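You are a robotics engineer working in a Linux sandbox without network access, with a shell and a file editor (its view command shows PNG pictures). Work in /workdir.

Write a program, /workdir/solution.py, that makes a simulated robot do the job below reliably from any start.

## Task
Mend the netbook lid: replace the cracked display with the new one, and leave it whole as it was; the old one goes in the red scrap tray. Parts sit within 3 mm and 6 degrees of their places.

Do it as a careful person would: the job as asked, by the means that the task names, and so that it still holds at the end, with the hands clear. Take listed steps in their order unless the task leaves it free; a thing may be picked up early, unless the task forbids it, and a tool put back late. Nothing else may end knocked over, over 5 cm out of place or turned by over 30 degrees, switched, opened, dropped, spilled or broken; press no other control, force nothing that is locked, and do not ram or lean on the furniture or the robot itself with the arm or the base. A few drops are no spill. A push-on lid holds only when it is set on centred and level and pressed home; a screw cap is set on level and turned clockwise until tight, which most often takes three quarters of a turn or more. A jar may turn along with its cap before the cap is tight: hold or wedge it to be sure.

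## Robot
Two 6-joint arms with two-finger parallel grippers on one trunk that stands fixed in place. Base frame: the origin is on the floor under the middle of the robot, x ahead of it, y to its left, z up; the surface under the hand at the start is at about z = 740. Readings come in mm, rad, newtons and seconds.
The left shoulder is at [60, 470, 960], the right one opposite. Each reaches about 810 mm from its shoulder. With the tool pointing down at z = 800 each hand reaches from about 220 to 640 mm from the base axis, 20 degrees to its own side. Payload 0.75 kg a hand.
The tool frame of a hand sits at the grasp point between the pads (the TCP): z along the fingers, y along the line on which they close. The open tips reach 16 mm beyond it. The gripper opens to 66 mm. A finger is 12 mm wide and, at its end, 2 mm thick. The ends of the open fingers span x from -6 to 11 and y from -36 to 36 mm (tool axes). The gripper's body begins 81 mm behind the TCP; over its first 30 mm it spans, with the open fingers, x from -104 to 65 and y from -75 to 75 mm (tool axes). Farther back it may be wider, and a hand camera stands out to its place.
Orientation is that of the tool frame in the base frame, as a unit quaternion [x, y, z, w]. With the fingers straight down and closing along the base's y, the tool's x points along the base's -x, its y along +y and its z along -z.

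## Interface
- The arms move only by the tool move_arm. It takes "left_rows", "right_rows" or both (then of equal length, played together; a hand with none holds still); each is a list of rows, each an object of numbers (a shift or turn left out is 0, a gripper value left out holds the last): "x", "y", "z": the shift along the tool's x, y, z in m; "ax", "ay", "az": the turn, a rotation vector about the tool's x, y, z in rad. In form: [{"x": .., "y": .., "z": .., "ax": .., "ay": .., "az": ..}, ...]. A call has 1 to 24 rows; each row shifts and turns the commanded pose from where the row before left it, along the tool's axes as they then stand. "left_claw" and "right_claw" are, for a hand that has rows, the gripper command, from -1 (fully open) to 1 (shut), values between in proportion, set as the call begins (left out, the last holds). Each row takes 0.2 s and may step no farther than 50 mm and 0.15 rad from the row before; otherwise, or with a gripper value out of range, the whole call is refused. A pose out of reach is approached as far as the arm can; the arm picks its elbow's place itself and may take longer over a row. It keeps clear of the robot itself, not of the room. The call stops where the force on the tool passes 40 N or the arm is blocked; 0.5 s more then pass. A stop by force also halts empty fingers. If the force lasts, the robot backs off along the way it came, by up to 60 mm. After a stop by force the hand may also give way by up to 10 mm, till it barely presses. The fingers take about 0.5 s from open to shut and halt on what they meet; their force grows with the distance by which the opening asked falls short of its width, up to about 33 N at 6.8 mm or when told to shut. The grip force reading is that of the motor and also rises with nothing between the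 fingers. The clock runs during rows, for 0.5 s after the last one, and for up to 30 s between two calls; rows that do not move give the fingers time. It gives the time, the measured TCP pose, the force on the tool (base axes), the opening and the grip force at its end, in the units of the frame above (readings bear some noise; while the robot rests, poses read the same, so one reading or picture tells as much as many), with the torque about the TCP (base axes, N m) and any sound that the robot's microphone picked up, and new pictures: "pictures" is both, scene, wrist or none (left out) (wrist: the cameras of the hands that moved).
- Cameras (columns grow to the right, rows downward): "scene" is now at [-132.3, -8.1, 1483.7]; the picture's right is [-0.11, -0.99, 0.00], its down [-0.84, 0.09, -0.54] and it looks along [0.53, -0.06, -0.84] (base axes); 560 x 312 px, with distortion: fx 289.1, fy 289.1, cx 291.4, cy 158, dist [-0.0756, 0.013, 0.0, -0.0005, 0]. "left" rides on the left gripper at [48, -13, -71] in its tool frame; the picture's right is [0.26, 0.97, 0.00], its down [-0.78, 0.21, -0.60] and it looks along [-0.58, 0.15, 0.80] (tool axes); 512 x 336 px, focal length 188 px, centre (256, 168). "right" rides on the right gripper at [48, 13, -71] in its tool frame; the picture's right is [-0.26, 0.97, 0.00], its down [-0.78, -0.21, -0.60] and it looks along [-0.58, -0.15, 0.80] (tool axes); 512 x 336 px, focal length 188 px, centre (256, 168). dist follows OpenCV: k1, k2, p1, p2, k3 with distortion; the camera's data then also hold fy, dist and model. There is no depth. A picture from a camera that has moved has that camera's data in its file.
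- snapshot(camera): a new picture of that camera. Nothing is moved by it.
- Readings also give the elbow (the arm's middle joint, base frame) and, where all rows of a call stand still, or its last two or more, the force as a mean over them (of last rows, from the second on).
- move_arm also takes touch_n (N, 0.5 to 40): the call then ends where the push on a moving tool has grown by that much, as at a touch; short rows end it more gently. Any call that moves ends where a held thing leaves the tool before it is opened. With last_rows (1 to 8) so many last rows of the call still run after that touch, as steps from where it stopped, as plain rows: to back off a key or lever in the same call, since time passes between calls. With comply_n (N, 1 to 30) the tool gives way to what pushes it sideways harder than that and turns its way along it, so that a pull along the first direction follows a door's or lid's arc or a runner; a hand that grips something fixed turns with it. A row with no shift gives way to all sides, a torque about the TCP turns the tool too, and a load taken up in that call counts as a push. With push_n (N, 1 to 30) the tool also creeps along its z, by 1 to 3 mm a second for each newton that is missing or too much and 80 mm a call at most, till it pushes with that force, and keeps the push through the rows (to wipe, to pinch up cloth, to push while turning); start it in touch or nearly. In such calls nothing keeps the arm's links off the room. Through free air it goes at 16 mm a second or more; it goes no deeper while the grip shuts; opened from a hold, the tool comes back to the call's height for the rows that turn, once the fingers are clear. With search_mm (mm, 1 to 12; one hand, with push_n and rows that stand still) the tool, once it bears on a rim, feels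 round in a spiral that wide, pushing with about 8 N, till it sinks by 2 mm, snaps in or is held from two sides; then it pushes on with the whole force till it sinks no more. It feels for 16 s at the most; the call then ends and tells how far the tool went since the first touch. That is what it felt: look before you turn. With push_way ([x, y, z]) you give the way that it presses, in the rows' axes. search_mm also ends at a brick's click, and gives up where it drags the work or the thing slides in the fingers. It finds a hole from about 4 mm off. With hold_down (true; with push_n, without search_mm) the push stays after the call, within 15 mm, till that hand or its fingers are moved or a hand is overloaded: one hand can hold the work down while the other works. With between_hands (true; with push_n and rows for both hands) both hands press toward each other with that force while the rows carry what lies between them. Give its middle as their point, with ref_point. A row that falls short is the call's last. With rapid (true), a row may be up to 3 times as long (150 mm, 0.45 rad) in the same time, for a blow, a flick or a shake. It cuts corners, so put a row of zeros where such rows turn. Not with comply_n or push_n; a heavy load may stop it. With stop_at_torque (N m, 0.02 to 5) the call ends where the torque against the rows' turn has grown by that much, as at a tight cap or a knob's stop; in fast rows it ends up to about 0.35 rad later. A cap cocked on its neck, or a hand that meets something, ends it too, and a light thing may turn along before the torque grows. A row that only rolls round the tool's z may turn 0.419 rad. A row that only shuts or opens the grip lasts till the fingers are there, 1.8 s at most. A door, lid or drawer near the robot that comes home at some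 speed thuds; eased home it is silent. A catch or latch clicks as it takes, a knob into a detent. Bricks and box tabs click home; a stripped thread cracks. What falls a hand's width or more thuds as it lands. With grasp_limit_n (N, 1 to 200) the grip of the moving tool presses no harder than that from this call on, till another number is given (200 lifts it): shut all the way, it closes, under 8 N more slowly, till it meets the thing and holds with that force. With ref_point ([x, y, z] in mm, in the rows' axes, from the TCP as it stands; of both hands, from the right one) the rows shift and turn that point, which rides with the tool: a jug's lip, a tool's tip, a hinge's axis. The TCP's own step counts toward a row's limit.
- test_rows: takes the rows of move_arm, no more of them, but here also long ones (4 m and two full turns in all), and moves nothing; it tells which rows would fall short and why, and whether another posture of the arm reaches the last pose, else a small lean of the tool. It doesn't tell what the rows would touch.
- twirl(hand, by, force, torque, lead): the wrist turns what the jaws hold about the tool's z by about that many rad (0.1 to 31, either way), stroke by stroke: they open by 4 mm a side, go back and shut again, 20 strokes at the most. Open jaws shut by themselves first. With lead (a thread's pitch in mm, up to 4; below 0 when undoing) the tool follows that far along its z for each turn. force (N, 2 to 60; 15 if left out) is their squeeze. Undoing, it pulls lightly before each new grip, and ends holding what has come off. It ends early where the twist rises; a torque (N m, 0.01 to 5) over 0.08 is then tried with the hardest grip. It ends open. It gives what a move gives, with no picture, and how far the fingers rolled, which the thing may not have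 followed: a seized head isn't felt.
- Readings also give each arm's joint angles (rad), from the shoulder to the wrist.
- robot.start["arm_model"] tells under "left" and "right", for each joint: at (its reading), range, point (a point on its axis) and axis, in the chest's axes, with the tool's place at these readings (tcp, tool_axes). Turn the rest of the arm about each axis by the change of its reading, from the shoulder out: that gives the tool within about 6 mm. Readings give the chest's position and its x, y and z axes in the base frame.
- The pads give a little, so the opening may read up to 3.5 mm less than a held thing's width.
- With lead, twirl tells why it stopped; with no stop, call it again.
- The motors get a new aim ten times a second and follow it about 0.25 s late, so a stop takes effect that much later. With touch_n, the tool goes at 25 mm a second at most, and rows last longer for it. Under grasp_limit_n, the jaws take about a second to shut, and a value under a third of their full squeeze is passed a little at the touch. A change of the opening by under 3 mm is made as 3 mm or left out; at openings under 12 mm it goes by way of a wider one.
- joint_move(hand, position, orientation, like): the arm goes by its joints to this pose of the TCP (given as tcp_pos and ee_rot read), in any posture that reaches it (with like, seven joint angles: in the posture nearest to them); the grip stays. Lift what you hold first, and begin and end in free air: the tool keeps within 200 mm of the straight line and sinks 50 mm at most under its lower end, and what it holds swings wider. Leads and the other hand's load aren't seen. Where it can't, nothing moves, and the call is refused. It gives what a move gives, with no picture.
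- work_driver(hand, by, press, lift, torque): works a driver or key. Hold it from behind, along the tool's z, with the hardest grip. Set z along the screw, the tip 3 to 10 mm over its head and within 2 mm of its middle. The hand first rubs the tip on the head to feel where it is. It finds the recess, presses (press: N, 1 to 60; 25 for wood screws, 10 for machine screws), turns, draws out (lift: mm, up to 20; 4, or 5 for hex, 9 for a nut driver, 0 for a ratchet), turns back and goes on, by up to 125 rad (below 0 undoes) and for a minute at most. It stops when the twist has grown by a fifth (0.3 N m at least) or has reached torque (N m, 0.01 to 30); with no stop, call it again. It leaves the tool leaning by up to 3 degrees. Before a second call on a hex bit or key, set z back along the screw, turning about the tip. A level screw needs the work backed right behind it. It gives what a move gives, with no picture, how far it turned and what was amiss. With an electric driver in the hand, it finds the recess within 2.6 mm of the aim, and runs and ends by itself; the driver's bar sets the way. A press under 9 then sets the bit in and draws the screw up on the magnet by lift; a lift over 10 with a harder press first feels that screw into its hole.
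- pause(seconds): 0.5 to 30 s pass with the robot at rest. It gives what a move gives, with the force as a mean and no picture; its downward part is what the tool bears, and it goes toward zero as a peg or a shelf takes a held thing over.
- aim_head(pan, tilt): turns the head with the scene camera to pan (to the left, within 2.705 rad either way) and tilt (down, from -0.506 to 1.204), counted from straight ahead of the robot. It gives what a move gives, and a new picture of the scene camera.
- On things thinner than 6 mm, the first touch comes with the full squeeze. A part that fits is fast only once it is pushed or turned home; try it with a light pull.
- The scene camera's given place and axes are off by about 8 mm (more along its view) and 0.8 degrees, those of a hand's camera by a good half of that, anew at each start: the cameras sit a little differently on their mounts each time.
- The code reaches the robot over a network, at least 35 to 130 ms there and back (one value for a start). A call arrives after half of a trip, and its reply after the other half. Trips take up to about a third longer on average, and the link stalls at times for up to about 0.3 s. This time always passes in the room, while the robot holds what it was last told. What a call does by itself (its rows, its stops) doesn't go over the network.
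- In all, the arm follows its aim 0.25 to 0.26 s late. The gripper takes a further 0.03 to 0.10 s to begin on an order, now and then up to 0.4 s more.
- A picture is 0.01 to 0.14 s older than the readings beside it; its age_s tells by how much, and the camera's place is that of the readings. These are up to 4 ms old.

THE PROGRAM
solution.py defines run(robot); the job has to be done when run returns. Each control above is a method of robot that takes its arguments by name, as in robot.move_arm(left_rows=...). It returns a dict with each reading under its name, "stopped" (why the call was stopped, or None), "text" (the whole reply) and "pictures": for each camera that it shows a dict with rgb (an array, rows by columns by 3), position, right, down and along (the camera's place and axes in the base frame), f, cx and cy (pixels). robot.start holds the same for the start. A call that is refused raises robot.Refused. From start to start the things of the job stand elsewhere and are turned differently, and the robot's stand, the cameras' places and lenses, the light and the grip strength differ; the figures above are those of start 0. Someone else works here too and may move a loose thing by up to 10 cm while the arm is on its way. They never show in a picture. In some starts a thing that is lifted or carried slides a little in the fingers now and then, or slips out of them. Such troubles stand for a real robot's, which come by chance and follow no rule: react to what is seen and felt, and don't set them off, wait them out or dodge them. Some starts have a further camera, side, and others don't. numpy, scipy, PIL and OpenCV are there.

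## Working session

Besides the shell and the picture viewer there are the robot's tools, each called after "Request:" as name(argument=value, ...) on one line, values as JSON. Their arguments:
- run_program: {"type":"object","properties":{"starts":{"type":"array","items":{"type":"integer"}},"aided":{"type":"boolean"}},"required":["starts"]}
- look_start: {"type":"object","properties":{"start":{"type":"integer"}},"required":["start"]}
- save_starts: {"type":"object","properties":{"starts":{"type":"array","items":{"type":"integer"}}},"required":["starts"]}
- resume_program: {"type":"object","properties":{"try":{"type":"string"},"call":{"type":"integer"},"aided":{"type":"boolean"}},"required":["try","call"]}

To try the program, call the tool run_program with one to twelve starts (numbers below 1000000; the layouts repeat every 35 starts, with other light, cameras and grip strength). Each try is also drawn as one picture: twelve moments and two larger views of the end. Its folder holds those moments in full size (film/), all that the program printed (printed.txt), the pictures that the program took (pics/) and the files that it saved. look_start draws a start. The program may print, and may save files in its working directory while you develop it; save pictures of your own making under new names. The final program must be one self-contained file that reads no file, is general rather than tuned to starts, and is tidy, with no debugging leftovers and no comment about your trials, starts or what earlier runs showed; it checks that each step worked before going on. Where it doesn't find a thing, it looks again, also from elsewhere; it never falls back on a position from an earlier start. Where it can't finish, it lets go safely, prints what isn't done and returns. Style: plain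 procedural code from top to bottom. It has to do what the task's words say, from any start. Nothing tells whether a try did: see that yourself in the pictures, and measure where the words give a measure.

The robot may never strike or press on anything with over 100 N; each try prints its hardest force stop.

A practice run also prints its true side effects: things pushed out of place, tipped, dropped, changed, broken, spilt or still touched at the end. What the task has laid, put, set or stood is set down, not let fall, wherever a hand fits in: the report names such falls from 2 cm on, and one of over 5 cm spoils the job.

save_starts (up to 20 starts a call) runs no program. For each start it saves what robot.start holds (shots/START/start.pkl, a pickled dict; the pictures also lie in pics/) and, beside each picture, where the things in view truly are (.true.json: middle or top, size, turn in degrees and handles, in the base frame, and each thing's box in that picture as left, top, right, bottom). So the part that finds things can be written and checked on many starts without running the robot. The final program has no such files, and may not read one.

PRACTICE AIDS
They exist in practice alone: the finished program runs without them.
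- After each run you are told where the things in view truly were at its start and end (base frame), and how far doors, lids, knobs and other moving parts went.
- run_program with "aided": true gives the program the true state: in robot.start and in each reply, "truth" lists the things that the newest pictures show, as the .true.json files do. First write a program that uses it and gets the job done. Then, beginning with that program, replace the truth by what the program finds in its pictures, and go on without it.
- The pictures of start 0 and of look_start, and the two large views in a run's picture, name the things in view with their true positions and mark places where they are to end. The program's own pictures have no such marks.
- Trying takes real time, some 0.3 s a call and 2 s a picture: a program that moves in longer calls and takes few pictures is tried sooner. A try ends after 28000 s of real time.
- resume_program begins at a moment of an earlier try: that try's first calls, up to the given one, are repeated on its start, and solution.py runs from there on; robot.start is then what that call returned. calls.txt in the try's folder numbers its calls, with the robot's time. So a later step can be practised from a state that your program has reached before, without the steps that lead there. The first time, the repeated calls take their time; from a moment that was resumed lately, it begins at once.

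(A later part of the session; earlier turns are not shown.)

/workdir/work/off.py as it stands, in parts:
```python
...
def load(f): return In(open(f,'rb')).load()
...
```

Request:
run_program(starts=[121,122,123,124,125,126,127,128,129,130,131,132], aided=false)

```text
start 121: the program ran to its end; ended at 590 s after 406 calls; force stops 0; side effects: none; picture: runs/041_start121/film.png
truly, at the start (base frame, mm): new display middle [443.0, -356.0, 759.0], turned -85.0 degrees; black bezel middle [493.0, 0.0, 764.0], turned -90.0 degrees; grey hinge cover middle [396.0, 92.0, 764.0], turned -90.0 degrees; grey hinge cover middle [396.0, -92.0, 764.0], turned -90.0 degrees; cracked display middle [497.0, 0.0, 760.0], turned -90.0 degrees; lid scrap top [386.0, 300.0, 749.0], turned -90.0 degrees; red scrap tray middle [386.0, 300.0, 756.0], turned -90.0 degrees; blue kit board middle [458.0, 0.0, 746.0], turned -90.0 degrees; netbook lid middle [493.0, 0.0, 757.0], turned -90.0 degrees; lid leaflet middle [751.0, -41.0, 873.0], turned -93.0 degrees; grey tray middle [738.0, 375.0, 760.0], turned -90.0 degrees
truly, at the end (base frame, mm): new display middle [496.0, -1.0, 760.0], turned -90.0 degrees; black bezel middle [493.0, 0.0, 764.0], turned -90.0 degrees; grey hinge cover middle [396.0, 92.0, 764.0], turned -90.0 degrees; grey hinge cover middle [396.0, -92.0, 764.0], turned -90.0 degrees; cracked display middle [386.0, 302.0, 755.0], turned -90.0 degrees; lid scrap top [386.0, 301.0, 749.0], turned -90.0 degrees; red scrap tray middle [386.0, 301.0, 756.0], turned -90.0 degrees
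The new display is in, and the lid is whole again.

start 122: the program ran to its end; ended at 637 s after 435 calls; force stops 0; side effects: none; picture: runs/041_start122/film.png
truly, at the start (base frame, mm): new display middle [436.0, -305.0, 759.0], turned 77.0 degrees; black bezel middle [493.0, 0.0, 764.0], turned -90.0 degrees; grey hinge cover middle [396.0, 92.0, 764.0], turned -90.0 degrees; grey hinge cover middle [396.0, -92.0, 764.0], turned -90.0 degrees; cracked display middle [497.0, 0.0, 760.0], turned -90.0 degrees; lid scrap top [386.0, 300.0, 749.0], turned -90.0 degrees; red scrap tray middle [386.0, 300.0, 756.0], turned -90.0 degrees; blue kit board middle [458.0, 0.0, 746.0], turned -90.0 degrees; netbook lid middle [493.0, 0.0, 757.0], turned -90.0 degrees; lid leaflet middle [738.0, 0.0, 873.0], turned -90.0 degrees
truly, at the end (base frame, mm): new display middle [497.0, 0.0, 760.0], turned -90.0 degrees; black bezel middle [493.0, 0.0, 764.0], turned -90.0 degrees; grey hinge cover middle [396.0, 92.0, 764.0], turned -91.0 degrees; grey hinge cover middle [396.0, -92.0, 764.0], turned -90.0 degrees; cracked display middle [387.0, 301.0, 755.0], turned -90.0 degrees; lid scrap top [386.0, 301.0, 749.0], turned -90.0 degrees; red scrap tray middle [386.0, 301.0, 756.0], turned -90.0 degrees
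The new display is in, and the lid is whole again.

start 123: the program ran to its end; ended at 706 s after 445 calls; force stops 0; side effects: none; picture: runs/041_start123/film.png
truly, at the start (base frame, mm): new display middle [412.0, -274.0, 759.0], turned 144.0 degrees; black bezel middle [493.0, 50.0, 764.0], turned -90.0 degrees; grey hinge cover middle [396.0, 142.0, 764.0], turned -90.0 degrees; grey hinge cover middle [396.0, -42.0, 764.0], turned -90.0 degrees; cracked display middle [497.0, 50.0, 760.0], turned -90.0 degrees; lid scrap top [386.0, 350.0, 749.0], turned -90.0 degrees; red scrap tray middle [386.0, 350.0, 756.0], turned -90.0 degrees; blue kit board middle [458.0, 50.0, 746.0], turned -90.0 degrees; netbook lid middle [493.0, 50.0, 757.0], turned -90.0 degrees; lid leaflet middle [745.0, 43.0, 873.0], turned -89.0 degrees; grey tray middle [738.0, 425.0, 760.0], turned -90.0 degrees
truly, at the end (base frame, mm): new display middle [497.0, 50.0, 760.0], turned -90.0 degrees; black bezel middle [493.0, 50.0, 764.0], turned -90.0 degrees; grey hinge cover middle [396.0, 142.0, 764.0], turned -90.0 degrees; grey hinge cover middle [396.0, -42.0, 764.0], turned -91.0 degrees; cracked display middle [385.0, 351.0, 755.0], turned -90.0 degrees; lid scrap top [386.0, 351.0, 749.0], turned -90.0 degrees; red scrap tray middle [386.0, 351.0, 756.0], turned -90.0 degrees
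Trying again: the old display has slid in the fingers
The new display is in, and the lid is whole again.

start 124: the program ran to its end; ended at 617 s after 407 calls; force stops 0; side effects: none; picture: runs/041_start124/film.png
truly, at the start (base frame, mm): new display middle [396.0, -399.0, 759.0], turned -110.0 degrees; black bezel middle [493.0, -50.0, 764.0], turned -90.0 degrees; grey hinge cover middle [396.0, 42.0, 764.0], turned -90.0 degrees; grey hinge cover middle [396.0, -142.0, 764.0], turned -90.0 degrees; cracked display middle [497.0, -50.0, 760.0], turned -90.0 degrees; lid scrap top [386.0, 250.0, 749.0], turned -90.0 degrees; red scrap tray middle [386.0, 250.0, 756.0], turned -90.0 degrees; blue kit board middle [458.0, -50.0, 746.0], turned -90.0 degrees; netbook lid middle [493.0, -50.0, 757.0], turned -90.0 degrees
truly, at the end (base frame, mm): new display middle [496.0, -50.0, 760.0], turned -90.0 degrees; black bezel middle [493.0, -50.0, 764.0], turned -90.0 degrees; grey hinge cover middle [395.0, 42.0, 764.0], turned -90.0 degrees; grey hinge cover middle [396.0, -142.0, 764.0], turned -90.0 degrees; cracked display middle [390.0, 251.0, 755.0], turned -89.0 degrees; lid scrap top [386.0, 252.0, 749.0], turned -90.0 degrees; red scrap tray middle [386.0, 252.0, 756.0], turned -90.0 degrees; blue kit board middle [458.0, -50.0, 746.0], turned -90.0 degrees
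The new display is in, and the lid is whole again.

start 125: the program ran to its end; ended at 642 s after 398 calls; force stops 0; side effects: none; picture: runs/041_start125/film.png
truly, at the start (base frame, mm): new display middle [470.0, -307.0, 758.0], turned -121.0 degrees; black bezel middle [493.0, 0.0, 764.0], turned -90.0 degrees; grey hinge cover middle [396.0, 92.0, 764.0], turned -90.0 degrees; grey hinge cover middle [396.0, -92.0, 764.0], turned -90.0 degrees; cracked display middle [497.0, 0.0, 760.0], turned -90.0 degrees; lid scrap top [386.0, 300.0, 749.0], turned -90.0 degrees; red scrap tray middle [386.0, 300.0, 756.0], turned -90.0 degrees; blue kit board middle [458.0, 0.0, 746.0], turned -90.0 degrees; netbook lid middle [493.0, 0.0, 757.0], turned -90.0 degrees; lid leaflet middle [744.0, -70.0, 873.0], turned -90.0 degrees
truly, at the end (base frame, mm): new display middle [497.0, 0.0, 760.0], turned -90.0 degrees; black bezel middle [493.0, 0.0, 764.0], turned -90.0 degrees; grey hinge cover middle [396.0, 92.0, 764.0], turned -91.0 degrees; grey hinge cover middle [396.0, -92.0, 764.0], turned -90.0 degrees; cracked display middle [384.0, 300.0, 755.0], turned -90.0 degrees; lid scrap top [386.0, 301.0, 749.0], turned -90.0 degrees; red scrap tray middle [386.0, 301.0, 756.0], turned -90.0 degrees
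Trying again: the bezel is not where it was
The new display is in, and the lid is whole again.

start 126: the program ran to its end; ended at 658 s after 446 calls; force stops 0; side effects: none; picture: runs/041_start126/film.png
truly, at the start (base frame, mm): new display middle [400.0, -317.0, 759.0], turned -95.0 degrees; black bezel middle [493.0, 0.0, 764.0], turned -90.0 degrees; grey hinge cover middle [396.0, 92.0, 764.0], turned -90.0 degrees; grey hinge cover middle [396.0, -92.0, 764.0], turned -90.0 degrees; cracked display middle [497.0, 0.0, 760.0], turned -90.0 degrees; lid scrap top [386.0, 300.0, 749.0], turned -90.0 degrees; blue kit board middle [458.0, 0.0, 746.0], turned -90.0 degrees; netbook lid middle [493.0, 0.0, 757.0], turned -90.0 degrees; red scrap tray middle [386.0, 300.0, 756.0], turned -90.0 degrees
truly, at the end (base frame, mm): new display middle [496.0, 1.0, 760.0], turned -90.0 degrees; black bezel middle [493.0, 0.0, 764.0], turned -90.0 degrees; grey hinge cover middle [396.0, 92.0, 764.0], turned -90.0 degrees; grey hinge cover middle [396.0, -92.0, 764.0], turned -90.0 degrees; cracked display middle [388.0, 300.0, 755.0], turned -90.0 degrees; lid scrap top [386.0, 301.0, 749.0], turned -90.0 degrees; red scrap tray middle [386.0, 301.0, 756.0], turned -90.0 degrees
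Trying again: the new display has slid in the fingers
The new display is in, and the lid is whole again.

start 127: the program ran to its end; ended at 601 s after 405 calls; force stops 0; side effects: none; picture: runs/041_start127/film.png
truly, at the start (base frame, mm): new display middle [378.0, -372.0, 757.0], turned 179.0 degrees; black bezel middle [493.0, -50.0, 764.0], turned -90.0 degrees; grey hinge cover middle [396.0, 42.0, 764.0], turned -90.0 degrees; grey hinge cover middle [396.0, -142.0, 764.0], turned -90.0 degrees; cracked display middle [497.0, -50.0, 760.0], turned -90.0 degrees; lid scrap top [386.0, 250.0, 749.0], turned -90.0 degrees; red scrap tray middle [386.0, 250.0, 756.0], turned -90.0 degrees; blue kit board middle [458.0, -50.0, 746.0], turned -90.0 degrees; netbook lid middle [493.0, -50.0, 757.0], turned -90.0 degrees
truly, at the end (base frame, mm): new display middle [497.0, -50.0, 760.0], turned -90.0 degrees; black bezel middle [493.0, -50.0, 764.0], turned -90.0 degrees; grey hinge cover middle [396.0, 42.0, 764.0], turned -90.0 degrees; grey hinge cover middle [396.0, -142.0, 764.0], turned -90.0 degrees; cracked display middle [384.0, 249.0, 755.0], turned -90.0 degrees; lid scrap top [386.0, 251.0, 749.0], turned -90.0 degrees; red scrap tray middle [386.0, 251.0, 756.0], turned -90.0 degrees; blue kit board middle [458.0, -50.0, 746.0], turned -90.0 degrees
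Trying again: the right cover is not where it was
The new display is in, and the lid is whole again.

start 128: the program ran to its end; ended at 606 s after 405 calls; force stops 0; side effects: none; picture: runs/041_start128/film.png
truly, at the start (base frame, mm): new display middle [426.0, -272.0, 757.0], turned 166.0 degrees; black bezel middle [493.0, 0.0, 764.0], turned -90.0 degrees; grey hinge cover middle [396.0, 92.0, 764.0], turned -90.0 degrees; grey hinge cover middle [396.0, -92.0, 764.0], turned -90.0 degrees; cracked display middle [497.0, 0.0, 760.0], turned -90.0 degrees; lid scrap top [386.0, 300.0, 749.0], turned -90.0 degrees; red scrap tray middle [386.0, 300.0, 756.0], turned -90.0 degrees; blue kit board middle [458.0, 0.0, 746.0], turned -90.0 degrees; netbook lid middle [493.0, 0.0, 757.0], turned -90.0 degrees
truly, at the end (base frame, mm): new display middle [497.0, 1.0, 760.0], turned -90.0 degrees; black bezel middle [493.0, 0.0, 764.0], turned -90.0 degrees; grey hinge cover middle [396.0, 92.0, 764.0], turned -90.0 degrees; grey hinge cover middle [396.0, -92.0, 764.0], turned -90.0 degrees; cracked display middle [388.0, 303.0, 755.0], turned -90.0 degrees; lid scrap top [386.0, 302.0, 749.0], turned -90.0 degrees; red scrap tray middle [386.0, 302.0, 756.0], turned -90.0 degrees
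The new display is in, and the lid is whole again.

start 129: the program ran to its end; ended at 608 s after 402 calls; force stops 0; side effects: none; picture: runs/041_start129/film.png
truly, at the start (base frame, mm): new display middle [448.0, -357.0, 759.0], turned -120.0 degrees; black bezel middle [493.0, 0.0, 764.0], turned -90.0 degrees; grey hinge cover middle [396.0, 92.0, 764.0], turned -90.0 degrees; grey hinge cover middle [396.0, -92.0, 764.0], turned -90.0 degrees; cracked display middle [497.0, 0.0, 760.0], turned -90.0 degrees; lid scrap top [386.0, 300.0, 749.0], turned -90.0 degrees; blue kit board middle [458.0, 0.0, 746.0], turned -90.0 degrees; netbook lid middle [493.0, 0.0, 757.0], turned -90.0 degrees; red scrap tray middle [386.0, 300.0, 756.0], turned -90.0 degrees
truly, at the end (base frame, mm): new display middle [498.0, 0.0, 760.0], turned -90.0 degrees; black bezel middle [493.0, 0.0, 764.0], turned -90.0 degrees; grey hinge cover middle [396.0, 92.0, 764.0], turned -90.0 degrees; grey hinge cover middle [396.0, -92.0, 764.0], turned -90.0 degrees; cracked display middle [387.0, 300.0, 755.0], turned -90.0 degrees; lid scrap top [386.0, 301.0, 749.0], turned -90.0 degrees; red scrap tray middle [386.0, 301.0, 756.0], turned -90.0 degrees
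Trying again: the plug is not where it was
The new display is in, and the lid is whole again.

start 130: the program ran to its end; ended at 700 s after 444 calls; force stops 0; side effects: none; picture: runs/041_start130/film.png
truly, at the start (base frame, mm): new display middle [339.0, -401.0, 759.0], turned 85.0 degrees; black bezel middle [493.0, -50.0, 764.0], turned -90.0 degrees; grey hinge cover middle [396.0, 42.0, 764.0], turned -90.0 degrees; grey hinge cover middle [396.0, -142.0, 764.0], turned -90.0 degrees; cracked display middle [497.0, -50.0, 760.0], turned -90.0 degrees; lid scrap top [386.0, 250.0, 749.0], turned -90.0 degrees; red scrap tray middle [386.0, 250.0, 756.0], turned -90.0 degrees; blue kit board middle [458.0, -50.0, 746.0], turned -90.0 degrees; netbook lid middle [493.0, -50.0, 757.0], turned -90.0 degrees
truly, at the end (base frame, mm): new display middle [497.0, -50.0, 760.0], turned -90.0 degrees; black bezel middle [493.0, -50.0, 764.0], turned -90.0 degrees; grey hinge cover middle [396.0, 42.0, 764.0], turned -89.0 degrees; grey hinge cover middle [396.0, -142.0, 764.0], turned -90.0 degrees; cracked display middle [386.0, 247.0, 755.0], turned -90.0 degrees; lid scrap top [387.0, 250.0, 749.0], turned -90.0 degrees; red scrap tray middle [387.0, 250.0, 756.0], turned -90.0 degrees; blue kit board middle [458.0, -50.0, 746.0], turned -90.0 degrees
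Trying again: the old display has slid in the fingers
Trying again: the old display has slid in the fingers
The new display is in, and the lid is whole again.

start 131: the program ran to its end; ended at 749 s after 492 calls; force stops 0; side effects: none; picture: runs/041_start131/film.png
truly, at the start (base frame, mm): new display middle [411.0, -322.0, 759.0], turned 148.0 degrees; black bezel middle [493.0, 0.0, 764.0], turned -90.0 degrees; grey hinge cover middle [396.0, 92.0, 764.0], turned -90.0 degrees; grey hinge cover middle [396.0, -92.0, 764.0], turned -90.0 degrees; cracked display middle [497.0, 0.0, 760.0], turned -90.0 degrees; lid scrap top [386.0, 300.0, 749.0], turned -90.0 degrees; blue kit board middle [458.0, 0.0, 746.0], turned -90.0 degrees; netbook lid middle [493.0, 0.0, 757.0], turned -90.0 degrees; red scrap tray middle [386.0, 300.0, 756.0], turned -90.0 degrees
truly, at the end (base frame, mm): new display middle [498.0, 0.0, 760.0], turned -90.0 degrees; black bezel middle [493.0, 0.0, 764.0], turned -90.0 degrees; grey hinge cover middle [396.0, 92.0, 764.0], turned -90.0 degrees; grey hinge cover middle [396.0, -92.0, 764.0], turned -90.0 degrees; cracked display middle [387.0, 301.0, 755.0], turned -90.0 degrees; lid scrap top [386.0, 301.0, 749.0], turned -90.0 degrees; red scrap tray middle [386.0, 301.0, 756.0], turned -90.0 degrees
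Trying again: the bezel does not lie at its seat
The new display is in, and the lid is whole again.

start 132: the program ran to its end; ended at 721 s after 471 calls; force stops 0; side effects: none; picture: runs/041_start132/film.png
truly, at the start (base frame, mm): new display middle [424.0, -319.0, 759.0], turned 106.0 degrees; black bezel middle [493.0, 0.0, 764.0], turned -90.0 degrees; grey hinge cover middle [396.0, 92.0, 764.0], turned -90.0 degrees; grey hinge cover middle [396.0, -92.0, 764.0], turned -90.0 degrees; cracked display middle [497.0, 0.0, 760.0], turned -90.0 degrees; lid scrap top [386.0, 300.0, 749.0], turned -90.0 degrees; blue kit board middle [458.0, 0.0, 746.0], turned -90.0 degrees; netbook lid middle [493.0, 0.0, 757.0], turned -90.0 degrees; lid leaflet middle [738.0, 0.0, 873.0], turned -90.0 degrees; red scrap tray middle [386.0, 300.0, 756.0], turned -90.0 degrees
truly, at the end (base frame, mm): new display middle [497.0, 0.0, 760.0], turned -90.0 degrees; black bezel middle [493.0, 0.0, 764.0], turned -90.0 degrees; grey hinge cover middle [396.0, 92.0, 764.0], turned -90.0 degrees; grey hinge cover middle [396.0, -92.0, 764.0], turned -90.0 degrees; cracked display middle [388.0, 298.0, 755.0], turned -90.0 degrees; lid scrap top [386.0, 301.0, 749.0], turned -90.0 degrees; red scrap tray middle [386.0, 301.0, 756.0], turned -90.0 degrees
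Trying again: the new display has slid in the fingers
The new display is in, and the lid is whole again.
```

```bash
cd /workdir; ls runs/041_start131 runs/041_start131/film; head -5 runs/041_start131/calls.txt | cut -c1-300; grep -ci "click\|snap" runs/041_start1*/calls.txt; cat work/pt.py work/cm.py | head -60
```

```text
runs/041_start131:
calls.txt
film
film.png
pics
printed.txt
solution.py

runs/041_start131/film:
00_0s.png
01_27s.png
02_70s.png
03_94s.png
04_135s.png
05_172s.png
06_240s.png
07_307s.png
08_434s.png
09_540s.png
10_707s.png
11_749s.png
1 2.8 s move_arm
2 5.6 s move_arm
3 7.6 s move_arm
4 7.7 s snapshot
5 13.8 s move_arm
runs/041_start121/calls.txt:109
runs/041_start122/calls.txt:116
runs/041_start123/calls.txt:119
runs/041_start124/calls.txt:106
runs/041_start125/calls.txt:111
runs/041_start126/calls.txt:118
runs/041_start127/calls.txt:113
runs/041_start128/calls.txt:108
runs/041_start129/calls.txt:112
runs/041_start130/calls.txt:117
runs/041_start131/calls.txt:124
runs/041_start132/calls.txt:117
# pt.py run from to : list pictures with camera position
import glob,json,sys,re,numpy as np
fs=sorted(glob.glob('../runs/%s/pics/*.json'%sys.argv[1]),key=lambda f:int(re.search(r'/(\d+)_',f.split('pics')[1]).group(1)))
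o=[]
for f in fs:
    n=f.split('/')[-1][:-5]; k=int(n.split('_')[0])
    if int(sys.argv[2])<=k<=int(sys.argv[3]):
        d=json.load(open(f)); o.append('%s%s(%d %d %d)'%(k,n.split('_')[1][0],*d['position']))
print(' '.join(o))
# cm.py run from to : calls with picture numbers
import glob,re,sys
pics=sorted([f.split('/')[-1][:-4] for f in glob.glob('../runs/%s/pics/*.png'%sys.argv[1]) if '/000_' not in f],key=lambda n:int(n.split('_')[0]))
k=0;o=[];t0=0
for l in open('../runs/%s/calls.txt'%sys.argv[1]):
    w=l.split(); n=int(w[0]); tag=''
    if w[3]=='snapshot': tag=pics[k]; k+=1
    if int(sys.argv[2])<=n<=int(sys.argv[3]): o.append('%d:%s'%(n,tag or '%.1f'%(float(w[1])-t0))+' '.join(w[4:]))
    t0=float(w[1])
print(' '.join(o))
```

View /workdir/runs/041_start131/film.png

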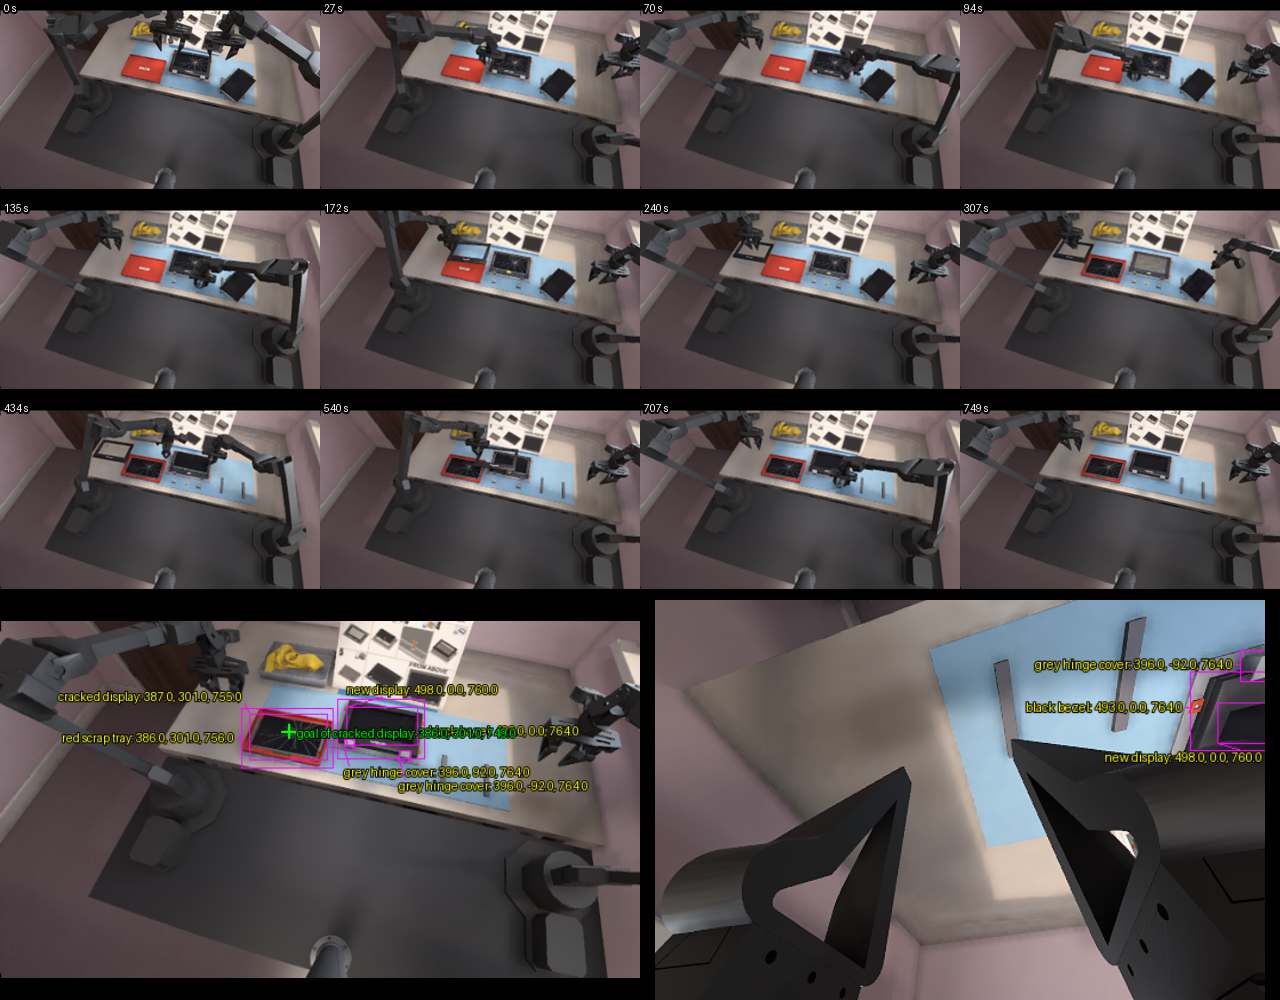

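```bash
cd /workdir/work; python3 pt.py 041_start121 55 200; echo; python3 pt.py 041_start131 55 200; cat ../runs/041_start121/pics/$(ls ../runs/041_start121/pics | grep json | tail -1); cmp ../solution.py ../runs/041_start131/solution.py && echo same
```

```text
55l(342 78 897) 59l(344 78 863) 65l(343 77 864) 67l(282 66 866) 78l(286 66 867) 84r(349 -82 896) 86r(352 -82 865) 92r(349 -84 867) 94r(289 -72 867) 106r(291 -72 869) 111l(441 106 895) 113l(445 108 862) 120l(445 107 875) 124l(447 210 870) 126l(447 311 870) 128l(450 408 871) 131l(453 506 869) 133l(451 604 872) 135l(451 700 869) 145l(454 696 862) 150l(349 -14 881) 153l(354 -15 852) 161l(355 -14 855) 163l(272 -13 855) 176l(273 -14 857) 179l(313 288 1063) 182l(455 104 898) 185l(453 105 860) 190l(454 107 871) 193l(418 217 873) 196l(382 316 874) 198l(345 417 874) 199l(344 417 874)

55l(342 73 894) 58l(343 74 863) 65l(341 73 866) 67l(279 62 866) 78l(280 63 865) 84r(351 -83 906) 87r(350 -85 871) 95r(352 -82 874) 98r(289 -71 874) 108r(290 -72 875) 113l(441 102 897) 116l(443 104 861) 124l(442 103 870) 128l(444 210 865) 131l(446 311 869) 134l(446 406 869) 136l(445 504 870) 138l(446 601 867) 140l(446 700 869) 152l(451 695 860) 157r(356 9 891) 160r(360 7 858) 170r(359 5 859) 172r(275 5 860) 183r(279 7 862) 188l(313 283 1054) 191l(454 101 897) 197l(452 101 858)
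{"position": [349.8, -84.5, 878.4], "right": [0.2451, 0.9671, -0.0678], "down": [0.792, -0.1594, 0.5893], "along": [0.5591, -0.1981, -0.8051], "f": 188.2, "cx": 256.0, "cy": 168.0, "age_s": 0.048}same
```

```bash
cd /workdir/work; cat > endcheck.py <<'EOF'
# endcheck.py RUN : per try, the picture after the plug went back and the last picture
import glob,json,sys,re,numpy as np,cv2
run=sys.argv[1]
plug,last=[],[]
for d in sorted(glob.glob('../runs/%s_start*'%run)):
    fs=sorted([f for f in glob.glob(d+'/pics/*.json') if '/000_' not in f],key=lambda f:int(re.search(r'pics/(\d+)_',f).group(1)))
    P=np.array([json.load(open(f))['position'] for f in fs])
    y0=P[-1,1]+84
    near=[i for i in range(len(fs)) if abs(P[i,1]-y0)<32 and 325<P[i,0]<440 and P[i,2]<900]
    i=near[-1]
    for out,k,box in ((plug,i,(140,30,380,230)),(last,len(fs)-1,(60,0,420,300))):
        im=cv2.imread(fs[k][:-4]+'png')[box[1]:box[3],box[0]:box[2]]
        im=cv2.resize(im,(360,300),interpolation=cv2.INTER_CUBIC)
        im=(255*(im/255.)**0.75).astype(np.uint8)
        cv2.putText(im,d.split('start')[1]+' '+fs[k].split('/')[-1][:-5],(4,16),0,0.55,(0,255,255),1)
        out.append(im)
for name,ims in (('plug',plug),('last',last)):
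    while len(ims)%4: ims.append(np.zeros_like(ims[0]))
    cv2.imwrite('end_%s_%s.png'%(run,name),np.vstack([np.hstack(ims[i:i+4]) for i in range(0,len(ims),4)]))
EOF
python3 endcheck.py 041; ls end_041*
```

```text
end_041_last.png
end_041_plug.png
```

View /workdir/work/end_041_plug.png

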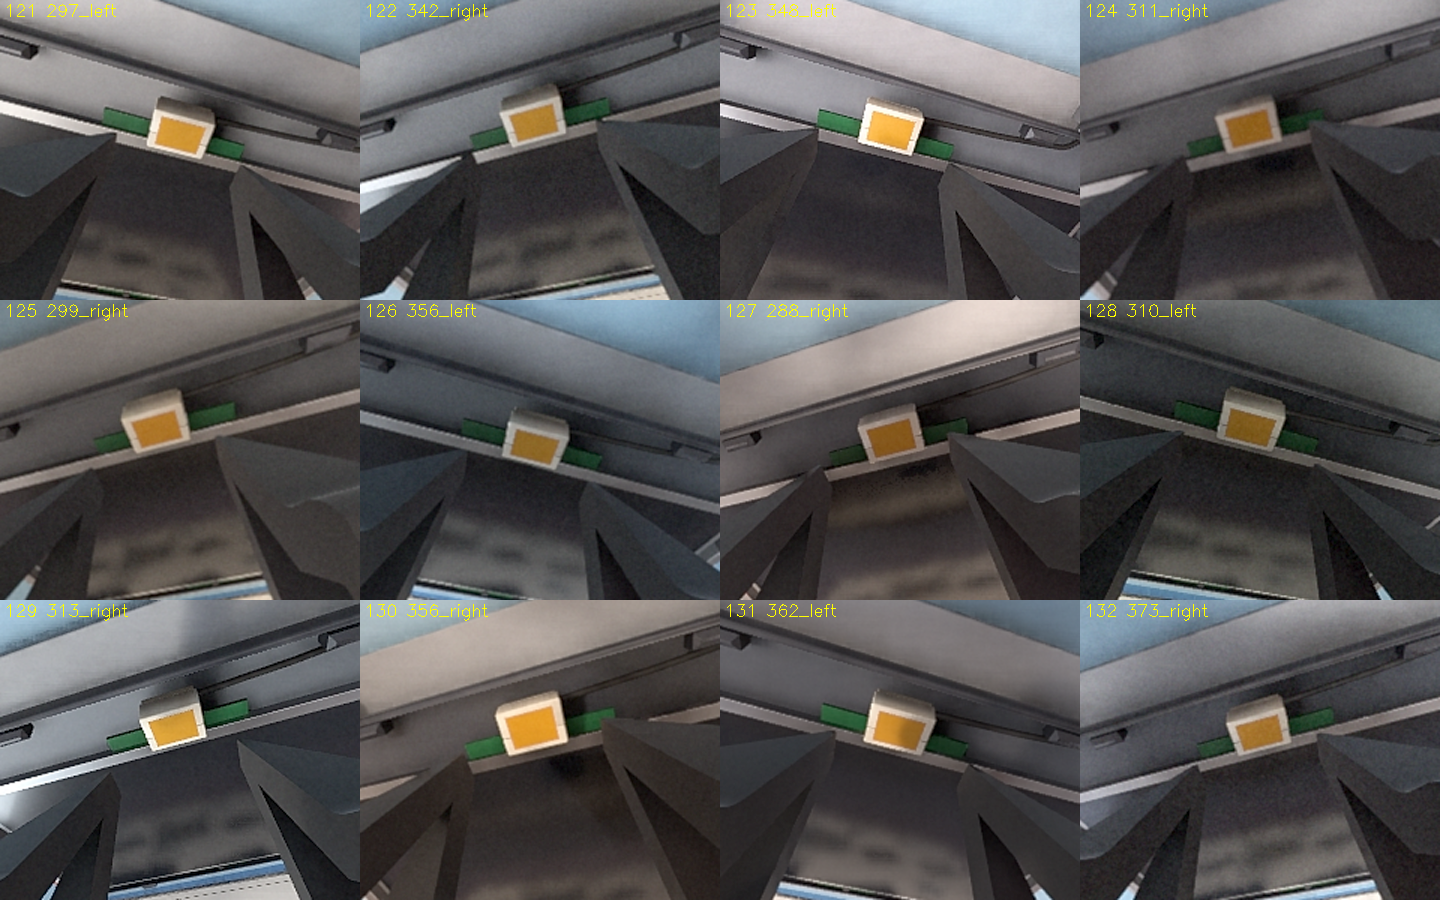

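View /workdir/work/end_041_last.png

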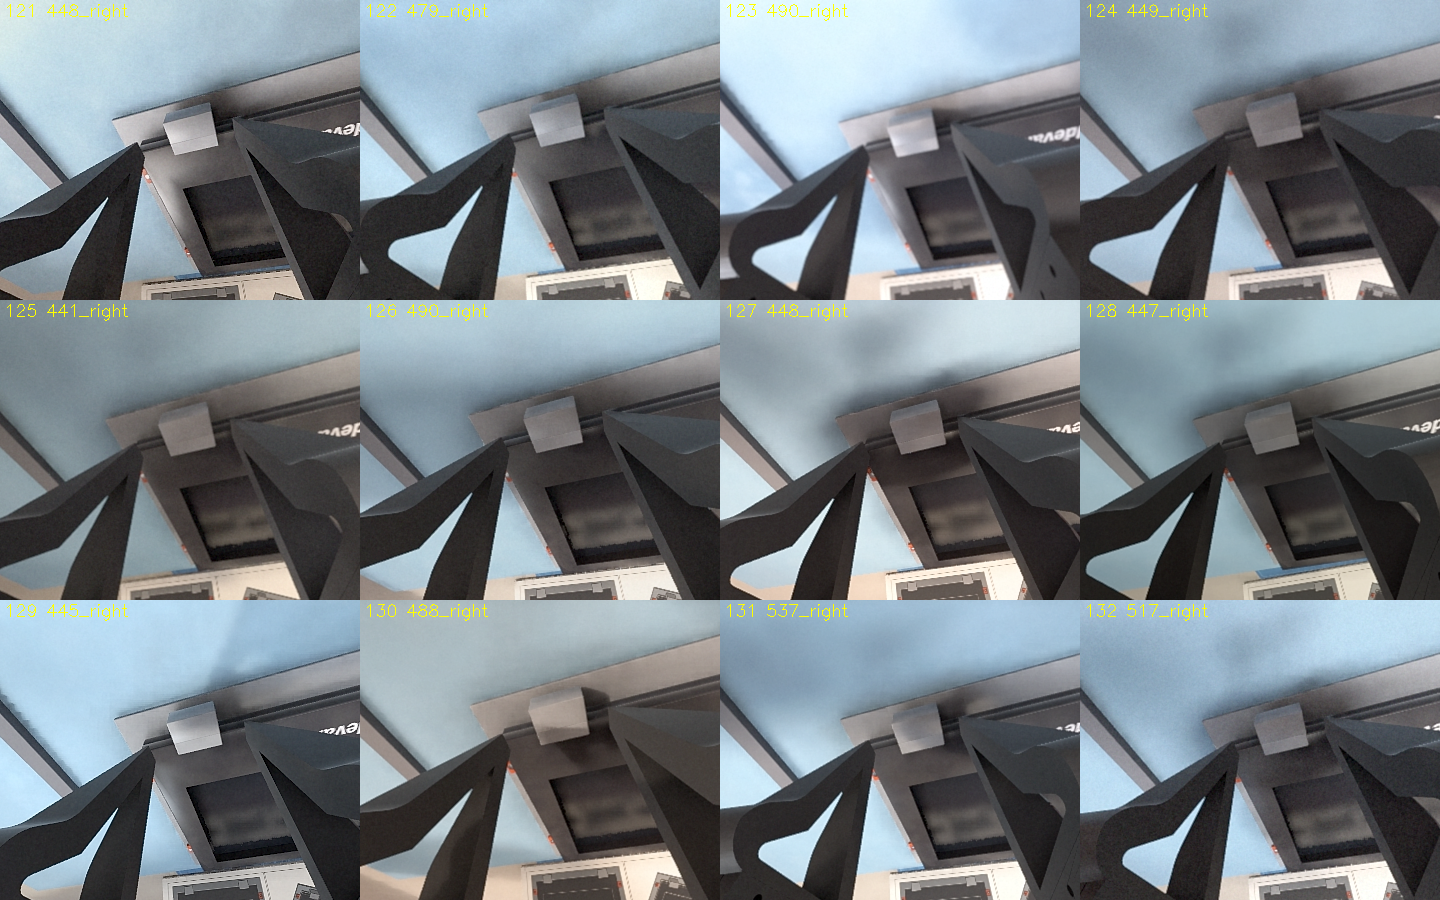

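Request:
run_program(starts=[133,134,135,136,137,138,139,140,141,142,143,144], aided=false)

```text
start 133: the program ran to its end; ended at 783 s after 520 calls; force stops 0; side effects: none; picture: runs/042_start133/film.png
truly, at the start (base frame, mm): new display middle [435.0, -326.0, 759.0], turned 101.0 degrees; black bezel middle [493.0, 0.0, 764.0], turned -90.0 degrees; grey hinge cover middle [396.0, 92.0, 764.0], turned -90.0 degrees; grey hinge cover middle [396.0, -92.0, 764.0], turned -90.0 degrees; cracked display middle [497.0, 0.0, 760.0], turned -90.0 degrees; lid scrap top [386.0, 300.0, 749.0], turned -90.0 degrees; red scrap tray middle [386.0, 300.0, 756.0], turned -90.0 degrees; blue kit board middle [458.0, 0.0, 746.0], turned -90.0 degrees; netbook lid middle [493.0, 0.0, 757.0], turned -90.0 degrees
truly, at the end (base frame, mm): new display middle [498.0, 1.0, 760.0], turned -90.0 degrees; black bezel middle [493.0, 0.0, 764.0], turned -90.0 degrees; grey hinge cover middle [396.0, 92.0, 764.0], turned -90.0 degrees; cracked display middle [386.0, 301.0, 755.0], turned -89.0 degrees; lid scrap top [386.0, 301.0, 749.0], turned -90.0 degrees; red scrap tray middle [386.0, 301.0, 756.0], turned -90.0 degrees
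Trying again: the new display does not go into its guides
Trying again: the left cover is not where it was
The new display is in, and the lid is whole again.

start 134: the program ran to its end; ended at 656 s after 445 calls; force stops 0; side effects: none; picture: runs/042_start134/film.png
truly, at the start (base frame, mm): new display middle [409.0, -331.0, 759.0], turned 12.0 degrees; black bezel middle [493.0, -50.0, 764.0], turned -90.0 degrees; grey hinge cover middle [396.0, 42.0, 764.0], turned -90.0 degrees; grey hinge cover middle [396.0, -142.0, 764.0], turned -90.0 degrees; cracked display middle [497.0, -50.0, 760.0], turned -90.0 degrees; lid scrap top [386.0, 250.0, 749.0], turned -90.0 degrees; red scrap tray middle [386.0, 250.0, 756.0], turned -90.0 degrees; blue kit board middle [458.0, -50.0, 746.0], turned -90.0 degrees; netbook lid middle [493.0, -50.0, 757.0], turned -90.0 degrees
truly, at the end (base frame, mm): new display middle [497.0, -50.0, 760.0], turned -90.0 degrees; black bezel middle [493.0, -50.0, 764.0], turned -90.0 degrees; grey hinge cover middle [395.0, 42.0, 764.0], turned -90.0 degrees; grey hinge cover middle [396.0, -142.0, 764.0], turned -89.0 degrees; cracked display middle [390.0, 247.0, 755.0], turned -90.0 degrees; lid scrap top [386.0, 250.0, 749.0], turned -90.0 degrees; red scrap tray middle [386.0, 250.0, 756.0], turned -90.0 degrees; blue kit board middle [458.0, -50.0, 746.0], turned -90.0 degrees
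Trying again: the new display slipped from the fingers
The new display is in, and the lid is whole again.

start 135: the program ran to its end; ended at 702 s after 463 calls; force stops 0; side effects: none; picture: runs/042_start135/film.png
truly, at the start (base frame, mm): new display middle [477.0, -250.0, 758.0], turned -173.0 degrees; black bezel middle [493.0, 50.0, 764.0], turned -90.0 degrees; grey hinge cover middle [396.0, 142.0, 764.0], turned -90.0 degrees; grey hinge cover middle [396.0, -42.0, 764.0], turned -90.0 degrees; cracked display middle [497.0, 50.0, 760.0], turned -90.0 degrees; lid scrap top [386.0, 350.0, 749.0], turned -90.0 degrees; red scrap tray middle [386.0, 350.0, 756.0], turned -90.0 degrees; blue kit board middle [458.0, 50.0, 746.0], turned -90.0 degrees; netbook lid middle [493.0, 50.0, 757.0], turned -90.0 degrees
truly, at the end (base frame, mm): new display middle [497.0, 51.0, 760.0], turned -90.0 degrees; black bezel middle [493.0, 50.0, 764.0], turned -90.0 degrees; grey hinge cover middle [395.0, 142.0, 764.0], turned -90.0 degrees; cracked display middle [385.0, 351.0, 755.0], turned -90.0 degrees; lid scrap top [386.0, 351.0, 749.0], turned -90.0 degrees; red scrap tray middle [386.0, 351.0, 756.0], turned -90.0 degrees; blue kit board middle [458.0, 50.0, 746.0], turned -90.0 degrees; netbook lid middle [493.0, 50.0, 757.0], turned -90.0 degrees
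Trying again: the new display is not seen in the hand
The new display is in, and the lid is whole again.

start 136: the program ran to its end; ended at 685 s after 415 calls; force stops 0; side effects: none; picture: runs/042_start136/film.png
truly, at the start (base frame, mm): new display middle [423.0, -475.0, 759.0], turned -4.0 degrees; black bezel middle [493.0, -100.0, 764.0], turned -90.0 degrees; grey hinge cover middle [396.0, -8.0, 764.0], turned -90.0 degrees; grey hinge cover middle [396.0, -192.0, 764.0], turned -90.0 degrees; cracked display middle [497.0, -100.0, 760.0], turned -90.0 degrees; lid scrap top [386.0, 200.0, 749.0], turned -90.0 degrees; blue kit board middle [458.0, -100.0, 746.0], turned -90.0 degrees; red scrap tray middle [386.0, 200.0, 756.0], turned -90.0 degrees; netbook lid middle [493.0, -100.0, 757.0], turned -90.0 degrees
truly, at the end (base frame, mm): new display middle [498.0, -99.0, 760.0], turned -90.0 degrees; black bezel middle [493.0, -99.0, 764.0], turned -90.0 degrees; grey hinge cover middle [396.0, -7.0, 764.0], turned -90.0 degrees; grey hinge cover middle [396.0, -191.0, 764.0], turned -90.0 degrees; cracked display middle [384.0, 201.0, 755.0], turned -89.0 degrees; lid scrap top [386.0, 201.0, 749.0], turned -90.0 degrees; red scrap tray middle [386.0, 201.0, 756.0], turned -90.0 degrees; blue kit board middle [458.0, -100.0, 746.0], turned -90.0 degrees; netbook lid middle [493.0, -99.0, 757.0], turned -90.0 degrees
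The new display is in, and the lid is whole again.

start 137: the program ran to its end; ended at 594 s after 396 calls; force stops 0; side effects: none; picture: runs/042_start137/film.png
truly, at the start (base frame, mm): new display middle [414.0, -349.0, 759.0], turned 82.0 degrees; black bezel middle [493.0, 0.0, 764.0], turned -90.0 degrees; grey hinge cover middle [396.0, 92.0, 764.0], turned -90.0 degrees; grey hinge cover middle [396.0, -92.0, 764.0], turned -90.0 degrees; cracked display middle [497.0, 0.0, 760.0], turned -90.0 degrees; lid scrap top [386.0, 300.0, 749.0], turned -90.0 degrees; red scrap tray middle [386.0, 300.0, 756.0], turned -90.0 degrees; blue kit board middle [458.0, 0.0, 746.0], turned -90.0 degrees; netbook lid middle [493.0, 0.0, 757.0], turned -90.0 degrees
truly, at the end (base frame, mm): new display middle [498.0, 1.0, 760.0], turned -90.0 degrees; black bezel middle [493.0, 0.0, 764.0], turned -90.0 degrees; grey hinge cover middle [396.0, 92.0, 764.0], turned -90.0 degrees; grey hinge cover middle [396.0, -92.0, 764.0], turned -90.0 degrees; cracked display middle [385.0, 302.0, 755.0], turned -90.0 degrees; lid scrap top [386.0, 302.0, 749.0], turned -90.0 degrees; red scrap tray middle [386.0, 302.0, 756.0], turned -90.0 degrees
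The new display is in, and the lid is whole again.

start 138: the program ran to its end; ended at 638 s after 413 calls; force stops 0; side effects: none; picture: runs/042_start138/film.png
truly, at the start (base frame, mm): new display middle [405.0, -394.0, 757.0], turned -28.0 degrees; black bezel middle [493.0, 0.0, 764.0], turned -90.0 degrees; grey hinge cover middle [396.0, 92.0, 764.0], turned -90.0 degrees; grey hinge cover middle [396.0, -92.0, 764.0], turned -90.0 degrees; cracked display middle [497.0, 0.0, 760.0], turned -90.0 degrees; lid scrap top [386.0, 300.0, 749.0], turned -90.0 degrees; blue kit board middle [458.0, 0.0, 746.0], turned -90.0 degrees; netbook lid middle [493.0, 0.0, 757.0], turned -90.0 degrees; red scrap tray middle [386.0, 300.0, 756.0], turned -90.0 degrees
truly, at the end (base frame, mm): new display middle [496.0, 0.0, 760.0], turned -90.0 degrees; black bezel middle [493.0, 0.0, 764.0], turned -90.0 degrees; grey hinge cover middle [396.0, 92.0, 764.0], turned -91.0 degrees; grey hinge cover middle [396.0, -92.0, 764.0], turned -90.0 degrees; cracked display middle [385.0, 300.0, 755.0], turned -90.0 degrees; lid scrap top [386.0, 301.0, 749.0], turned -90.0 degrees; red scrap tray middle [386.0, 301.0, 756.0], turned -90.0 degrees
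Trying again: the plug is not where it was
The new display is in, and the lid is whole again.

start 139: the program ran to its end; ended at 598 s after 386 calls; force stops 0; side effects: none; picture: runs/042_start139/film.png
truly, at the start (base frame, mm): new display middle [476.0, -242.0, 758.0], turned -152.0 degrees; black bezel middle [493.0, 50.0, 764.0], turned -90.0 degrees; grey hinge cover middle [396.0, 142.0, 764.0], turned -90.0 degrees; grey hinge cover middle [396.0, -42.0, 764.0], turned -90.0 degrees; cracked display middle [497.0, 50.0, 760.0], turned -90.0 degrees; lid scrap top [386.0, 350.0, 749.0], turned -90.0 degrees; blue kit board middle [458.0, 50.0, 746.0], turned -90.0 degrees; red scrap tray middle [386.0, 350.0, 756.0], turned -90.0 degrees; netbook lid middle [493.0, 50.0, 757.0], turned -90.0 degrees
truly, at the end (base frame, mm): new display middle [497.0, 50.0, 760.0], turned -90.0 degrees; black bezel middle [493.0, 50.0, 764.0], turned -90.0 degrees; grey hinge cover middle [396.0, 142.0, 764.0], turned -89.0 degrees; grey hinge cover middle [396.0, -42.0, 764.0], turned -90.0 degrees; cracked display middle [387.0, 349.0, 755.0], turned -90.0 degrees; lid scrap top [386.0, 350.0, 749.0], turned -90.0 degrees; red scrap tray middle [386.0, 350.0, 756.0], turned -90.0 degrees
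The new display is in, and the lid is whole again.

start 140: the program ran to its end; ended at 669 s after 425 calls; force stops 0; side effects: none; picture: runs/042_start140/film.png
truly, at the start (base frame, mm): new display middle [402.0, -381.0, 759.0], turned -109.0 degrees; black bezel middle [493.0, 0.0, 764.0], turned -90.0 degrees; grey hinge cover middle [396.0, 92.0, 764.0], turned -90.0 degrees; grey hinge cover middle [396.0, -92.0, 764.0], turned -90.0 degrees; cracked display middle [497.0, 0.0, 760.0], turned -90.0 degrees; lid scrap top [386.0, 300.0, 749.0], turned -90.0 degrees; red scrap tray middle [386.0, 300.0, 756.0], turned -90.0 degrees; blue kit board middle [458.0, 0.0, 746.0], turned -90.0 degrees; netbook lid middle [493.0, 0.0, 757.0], turned -90.0 degrees
truly, at the end (base frame, mm): new display middle [497.0, 0.0, 760.0], turned -90.0 degrees; black bezel middle [493.0, 0.0, 764.0], turned -90.0 degrees; grey hinge cover middle [396.0, 92.0, 764.0], turned -90.0 degrees; grey hinge cover middle [396.0, -92.0, 764.0], turned -90.0 degrees; cracked display middle [393.0, 294.0, 755.0], turned -90.0 degrees; lid scrap top [386.0, 300.0, 749.0], turned -90.0 degrees; red scrap tray middle [386.0, 300.0, 756.0], turned -90.0 degrees
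The new display is in, and the lid is whole again.

start 141: the program ran to its end; ended at 639 s after 424 calls; force stops 0; side effects: none; picture: runs/042_start141/film.png
truly, at the start (base frame, mm): new display middle [370.0, -339.0, 759.0], turned 93.0 degrees; black bezel middle [493.0, 0.0, 764.0], turned -90.0 degrees; grey hinge cover middle [396.0, 92.0, 764.0], turned -90.0 degrees; grey hinge cover middle [396.0, -92.0, 764.0], turned -90.0 degrees; cracked display middle [497.0, 0.0, 760.0], turned -90.0 degrees; lid scrap top [386.0, 300.0, 749.0], turned -90.0 degrees; blue kit board middle [458.0, 0.0, 746.0], turned -90.0 degrees; netbook lid middle [493.0, 0.0, 757.0], turned -90.0 degrees; red scrap tray middle [386.0, 300.0, 756.0], turned -90.0 degrees; lid leaflet middle [749.0, 1.0, 873.0], turned -91.0 degrees
truly, at the end (base frame, mm): new display middle [497.0, -1.0, 760.0], turned -90.0 degrees; black bezel middle [493.0, 0.0, 764.0], turned -90.0 degrees; grey hinge cover middle [396.0, 92.0, 764.0], turned -90.0 degrees; grey hinge cover middle [396.0, -92.0, 764.0], turned -90.0 degrees; cracked display middle [388.0, 300.0, 755.0], turned -90.0 degrees; lid scrap top [386.0, 301.0, 749.0], turned -90.0 degrees; red scrap tray middle [386.0, 301.0, 756.0], turned -90.0 degrees
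Trying again: the plug is not where it was
The new display is in, and the lid is whole again.

start 142: the program ran to its end; ended at 1003 s after 646 calls; force stops 2, the hardest at 44 N; side effects: none; picture: runs/042_start142/film.png
truly, at the start (base frame, mm): new display middle [415.0, -220.0, 757.0], turned 178.0 degrees; black bezel middle [493.0, 100.0, 764.0], turned -90.0 degrees; grey hinge cover middle [396.0, 192.0, 764.0], turned -90.0 degrees; grey hinge cover middle [396.0, 8.0, 764.0], turned -90.0 degrees; cracked display middle [497.0, 100.0, 760.0], turned -90.0 degrees; lid scrap top [386.0, 400.0, 749.0], turned -90.0 degrees; red scrap tray middle [386.0, 400.0, 756.0], turned -90.0 degrees; blue kit board middle [458.0, 100.0, 746.0], turned -90.0 degrees; netbook lid middle [493.0, 100.0, 757.0], turned -90.0 degrees
truly, at the end (base frame, mm): new display middle [498.0, 99.0, 760.0], turned -90.0 degrees; black bezel middle [494.0, 100.0, 764.0], turned -90.0 degrees; grey hinge cover middle [396.0, 192.0, 764.0], turned -90.0 degrees; grey hinge cover middle [396.0, 8.0, 764.0], turned -90.0 degrees; cracked display middle [389.0, 400.0, 755.0], turned -90.0 degrees; lid scrap top [387.0, 401.0, 749.0], turned -90.0 degrees; red scrap tray middle [387.0, 401.0, 756.0], turned -90.0 degrees; blue kit board middle [458.0, 100.0, 746.0], turned -90.0 degrees; netbook lid middle [494.0, 100.0, 757.0], turned -90.0 degrees
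Trying again: the bezel does not go into its guides
Trying again: the fingers missed the right cover
Trying again: the fingers missed the right cover
Trying again: the fingers missed the right cover
Trying again: the right cover is not seen in the hand
The new display is in, and the lid is whole again.

start 143: the program ran to its end; ended at 664 s after 413 calls; force stops 0; side effects: none; picture: runs/042_start143/film.png
truly, at the start (base frame, mm): new display middle [397.0, -380.0, 759.0], turned -88.0 degrees; black bezel middle [493.0, 0.0, 764.0], turned -90.0 degrees; grey hinge cover middle [396.0, 92.0, 764.0], turned -90.0 degrees; grey hinge cover middle [396.0, -92.0, 764.0], turned -90.0 degrees; cracked display middle [497.0, 0.0, 760.0], turned -90.0 degrees; lid scrap top [386.0, 300.0, 749.0], turned -90.0 degrees; blue kit board middle [458.0, 0.0, 746.0], turned -90.0 degrees; red scrap tray middle [386.0, 300.0, 756.0], turned -90.0 degrees; netbook lid middle [493.0, 0.0, 757.0], turned -90.0 degrees
truly, at the end (base frame, mm): new display middle [496.0, -1.0, 760.0], turned -90.0 degrees; black bezel middle [493.0, 0.0, 764.0], turned -90.0 degrees; grey hinge cover middle [395.0, 91.0, 764.0], turned -90.0 degrees; grey hinge cover middle [396.0, -93.0, 764.0], turned -90.0 degrees; cracked display middle [388.0, 301.0, 755.0], turned -90.0 degrees; lid scrap top [386.0, 301.0, 749.0], turned -90.0 degrees; red scrap tray middle [386.0, 301.0, 756.0], turned -90.0 degrees
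Trying again: the new display slipped from the fingers
The new display is in, and the lid is whole again.

start 144: the program ran to its end; ended at 676 s after 434 calls; force stops 0; side effects: none; picture: runs/042_start144/film.png
truly, at the start (base frame, mm): new display middle [432.0, -273.0, 759.0], turned 92.0 degrees; black bezel middle [493.0, 50.0, 764.0], turned -90.0 degrees; grey hinge cover middle [396.0, 142.0, 764.0], turned -90.0 degrees; grey hinge cover middle [396.0, -42.0, 764.0], turned -90.0 degrees; cracked display middle [497.0, 50.0, 760.0], turned -90.0 degrees; lid scrap top [386.0, 350.0, 749.0], turned -90.0 degrees; blue kit board middle [458.0, 50.0, 746.0], turned -90.0 degrees; netbook lid middle [493.0, 50.0, 757.0], turned -90.0 degrees; red scrap tray middle [386.0, 350.0, 756.0], turned -90.0 degrees; lid leaflet middle [746.0, 29.0, 873.0], turned -91.0 degrees
truly, at the end (base frame, mm): new display middle [497.0, 50.0, 760.0], turned -90.0 degrees; black bezel middle [493.0, 50.0, 764.0], turned -90.0 degrees; grey hinge cover middle [396.0, 142.0, 764.0], turned -90.0 degrees; cracked display middle [386.0, 353.0, 755.0], turned -90.0 degrees; lid scrap top [387.0, 352.0, 749.0], turned -90.0 degrees; red scrap tray middle [387.0, 352.0, 756.0], turned -90.0 degrees; blue kit board middle [458.0, 50.0, 746.0], turned -90.0 degrees; netbook lid middle [493.0, 50.0, 757.0], turned -90.0 degrees
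Trying again: the bezel is not where it was
The new display is in, and the lid is whole again.
```

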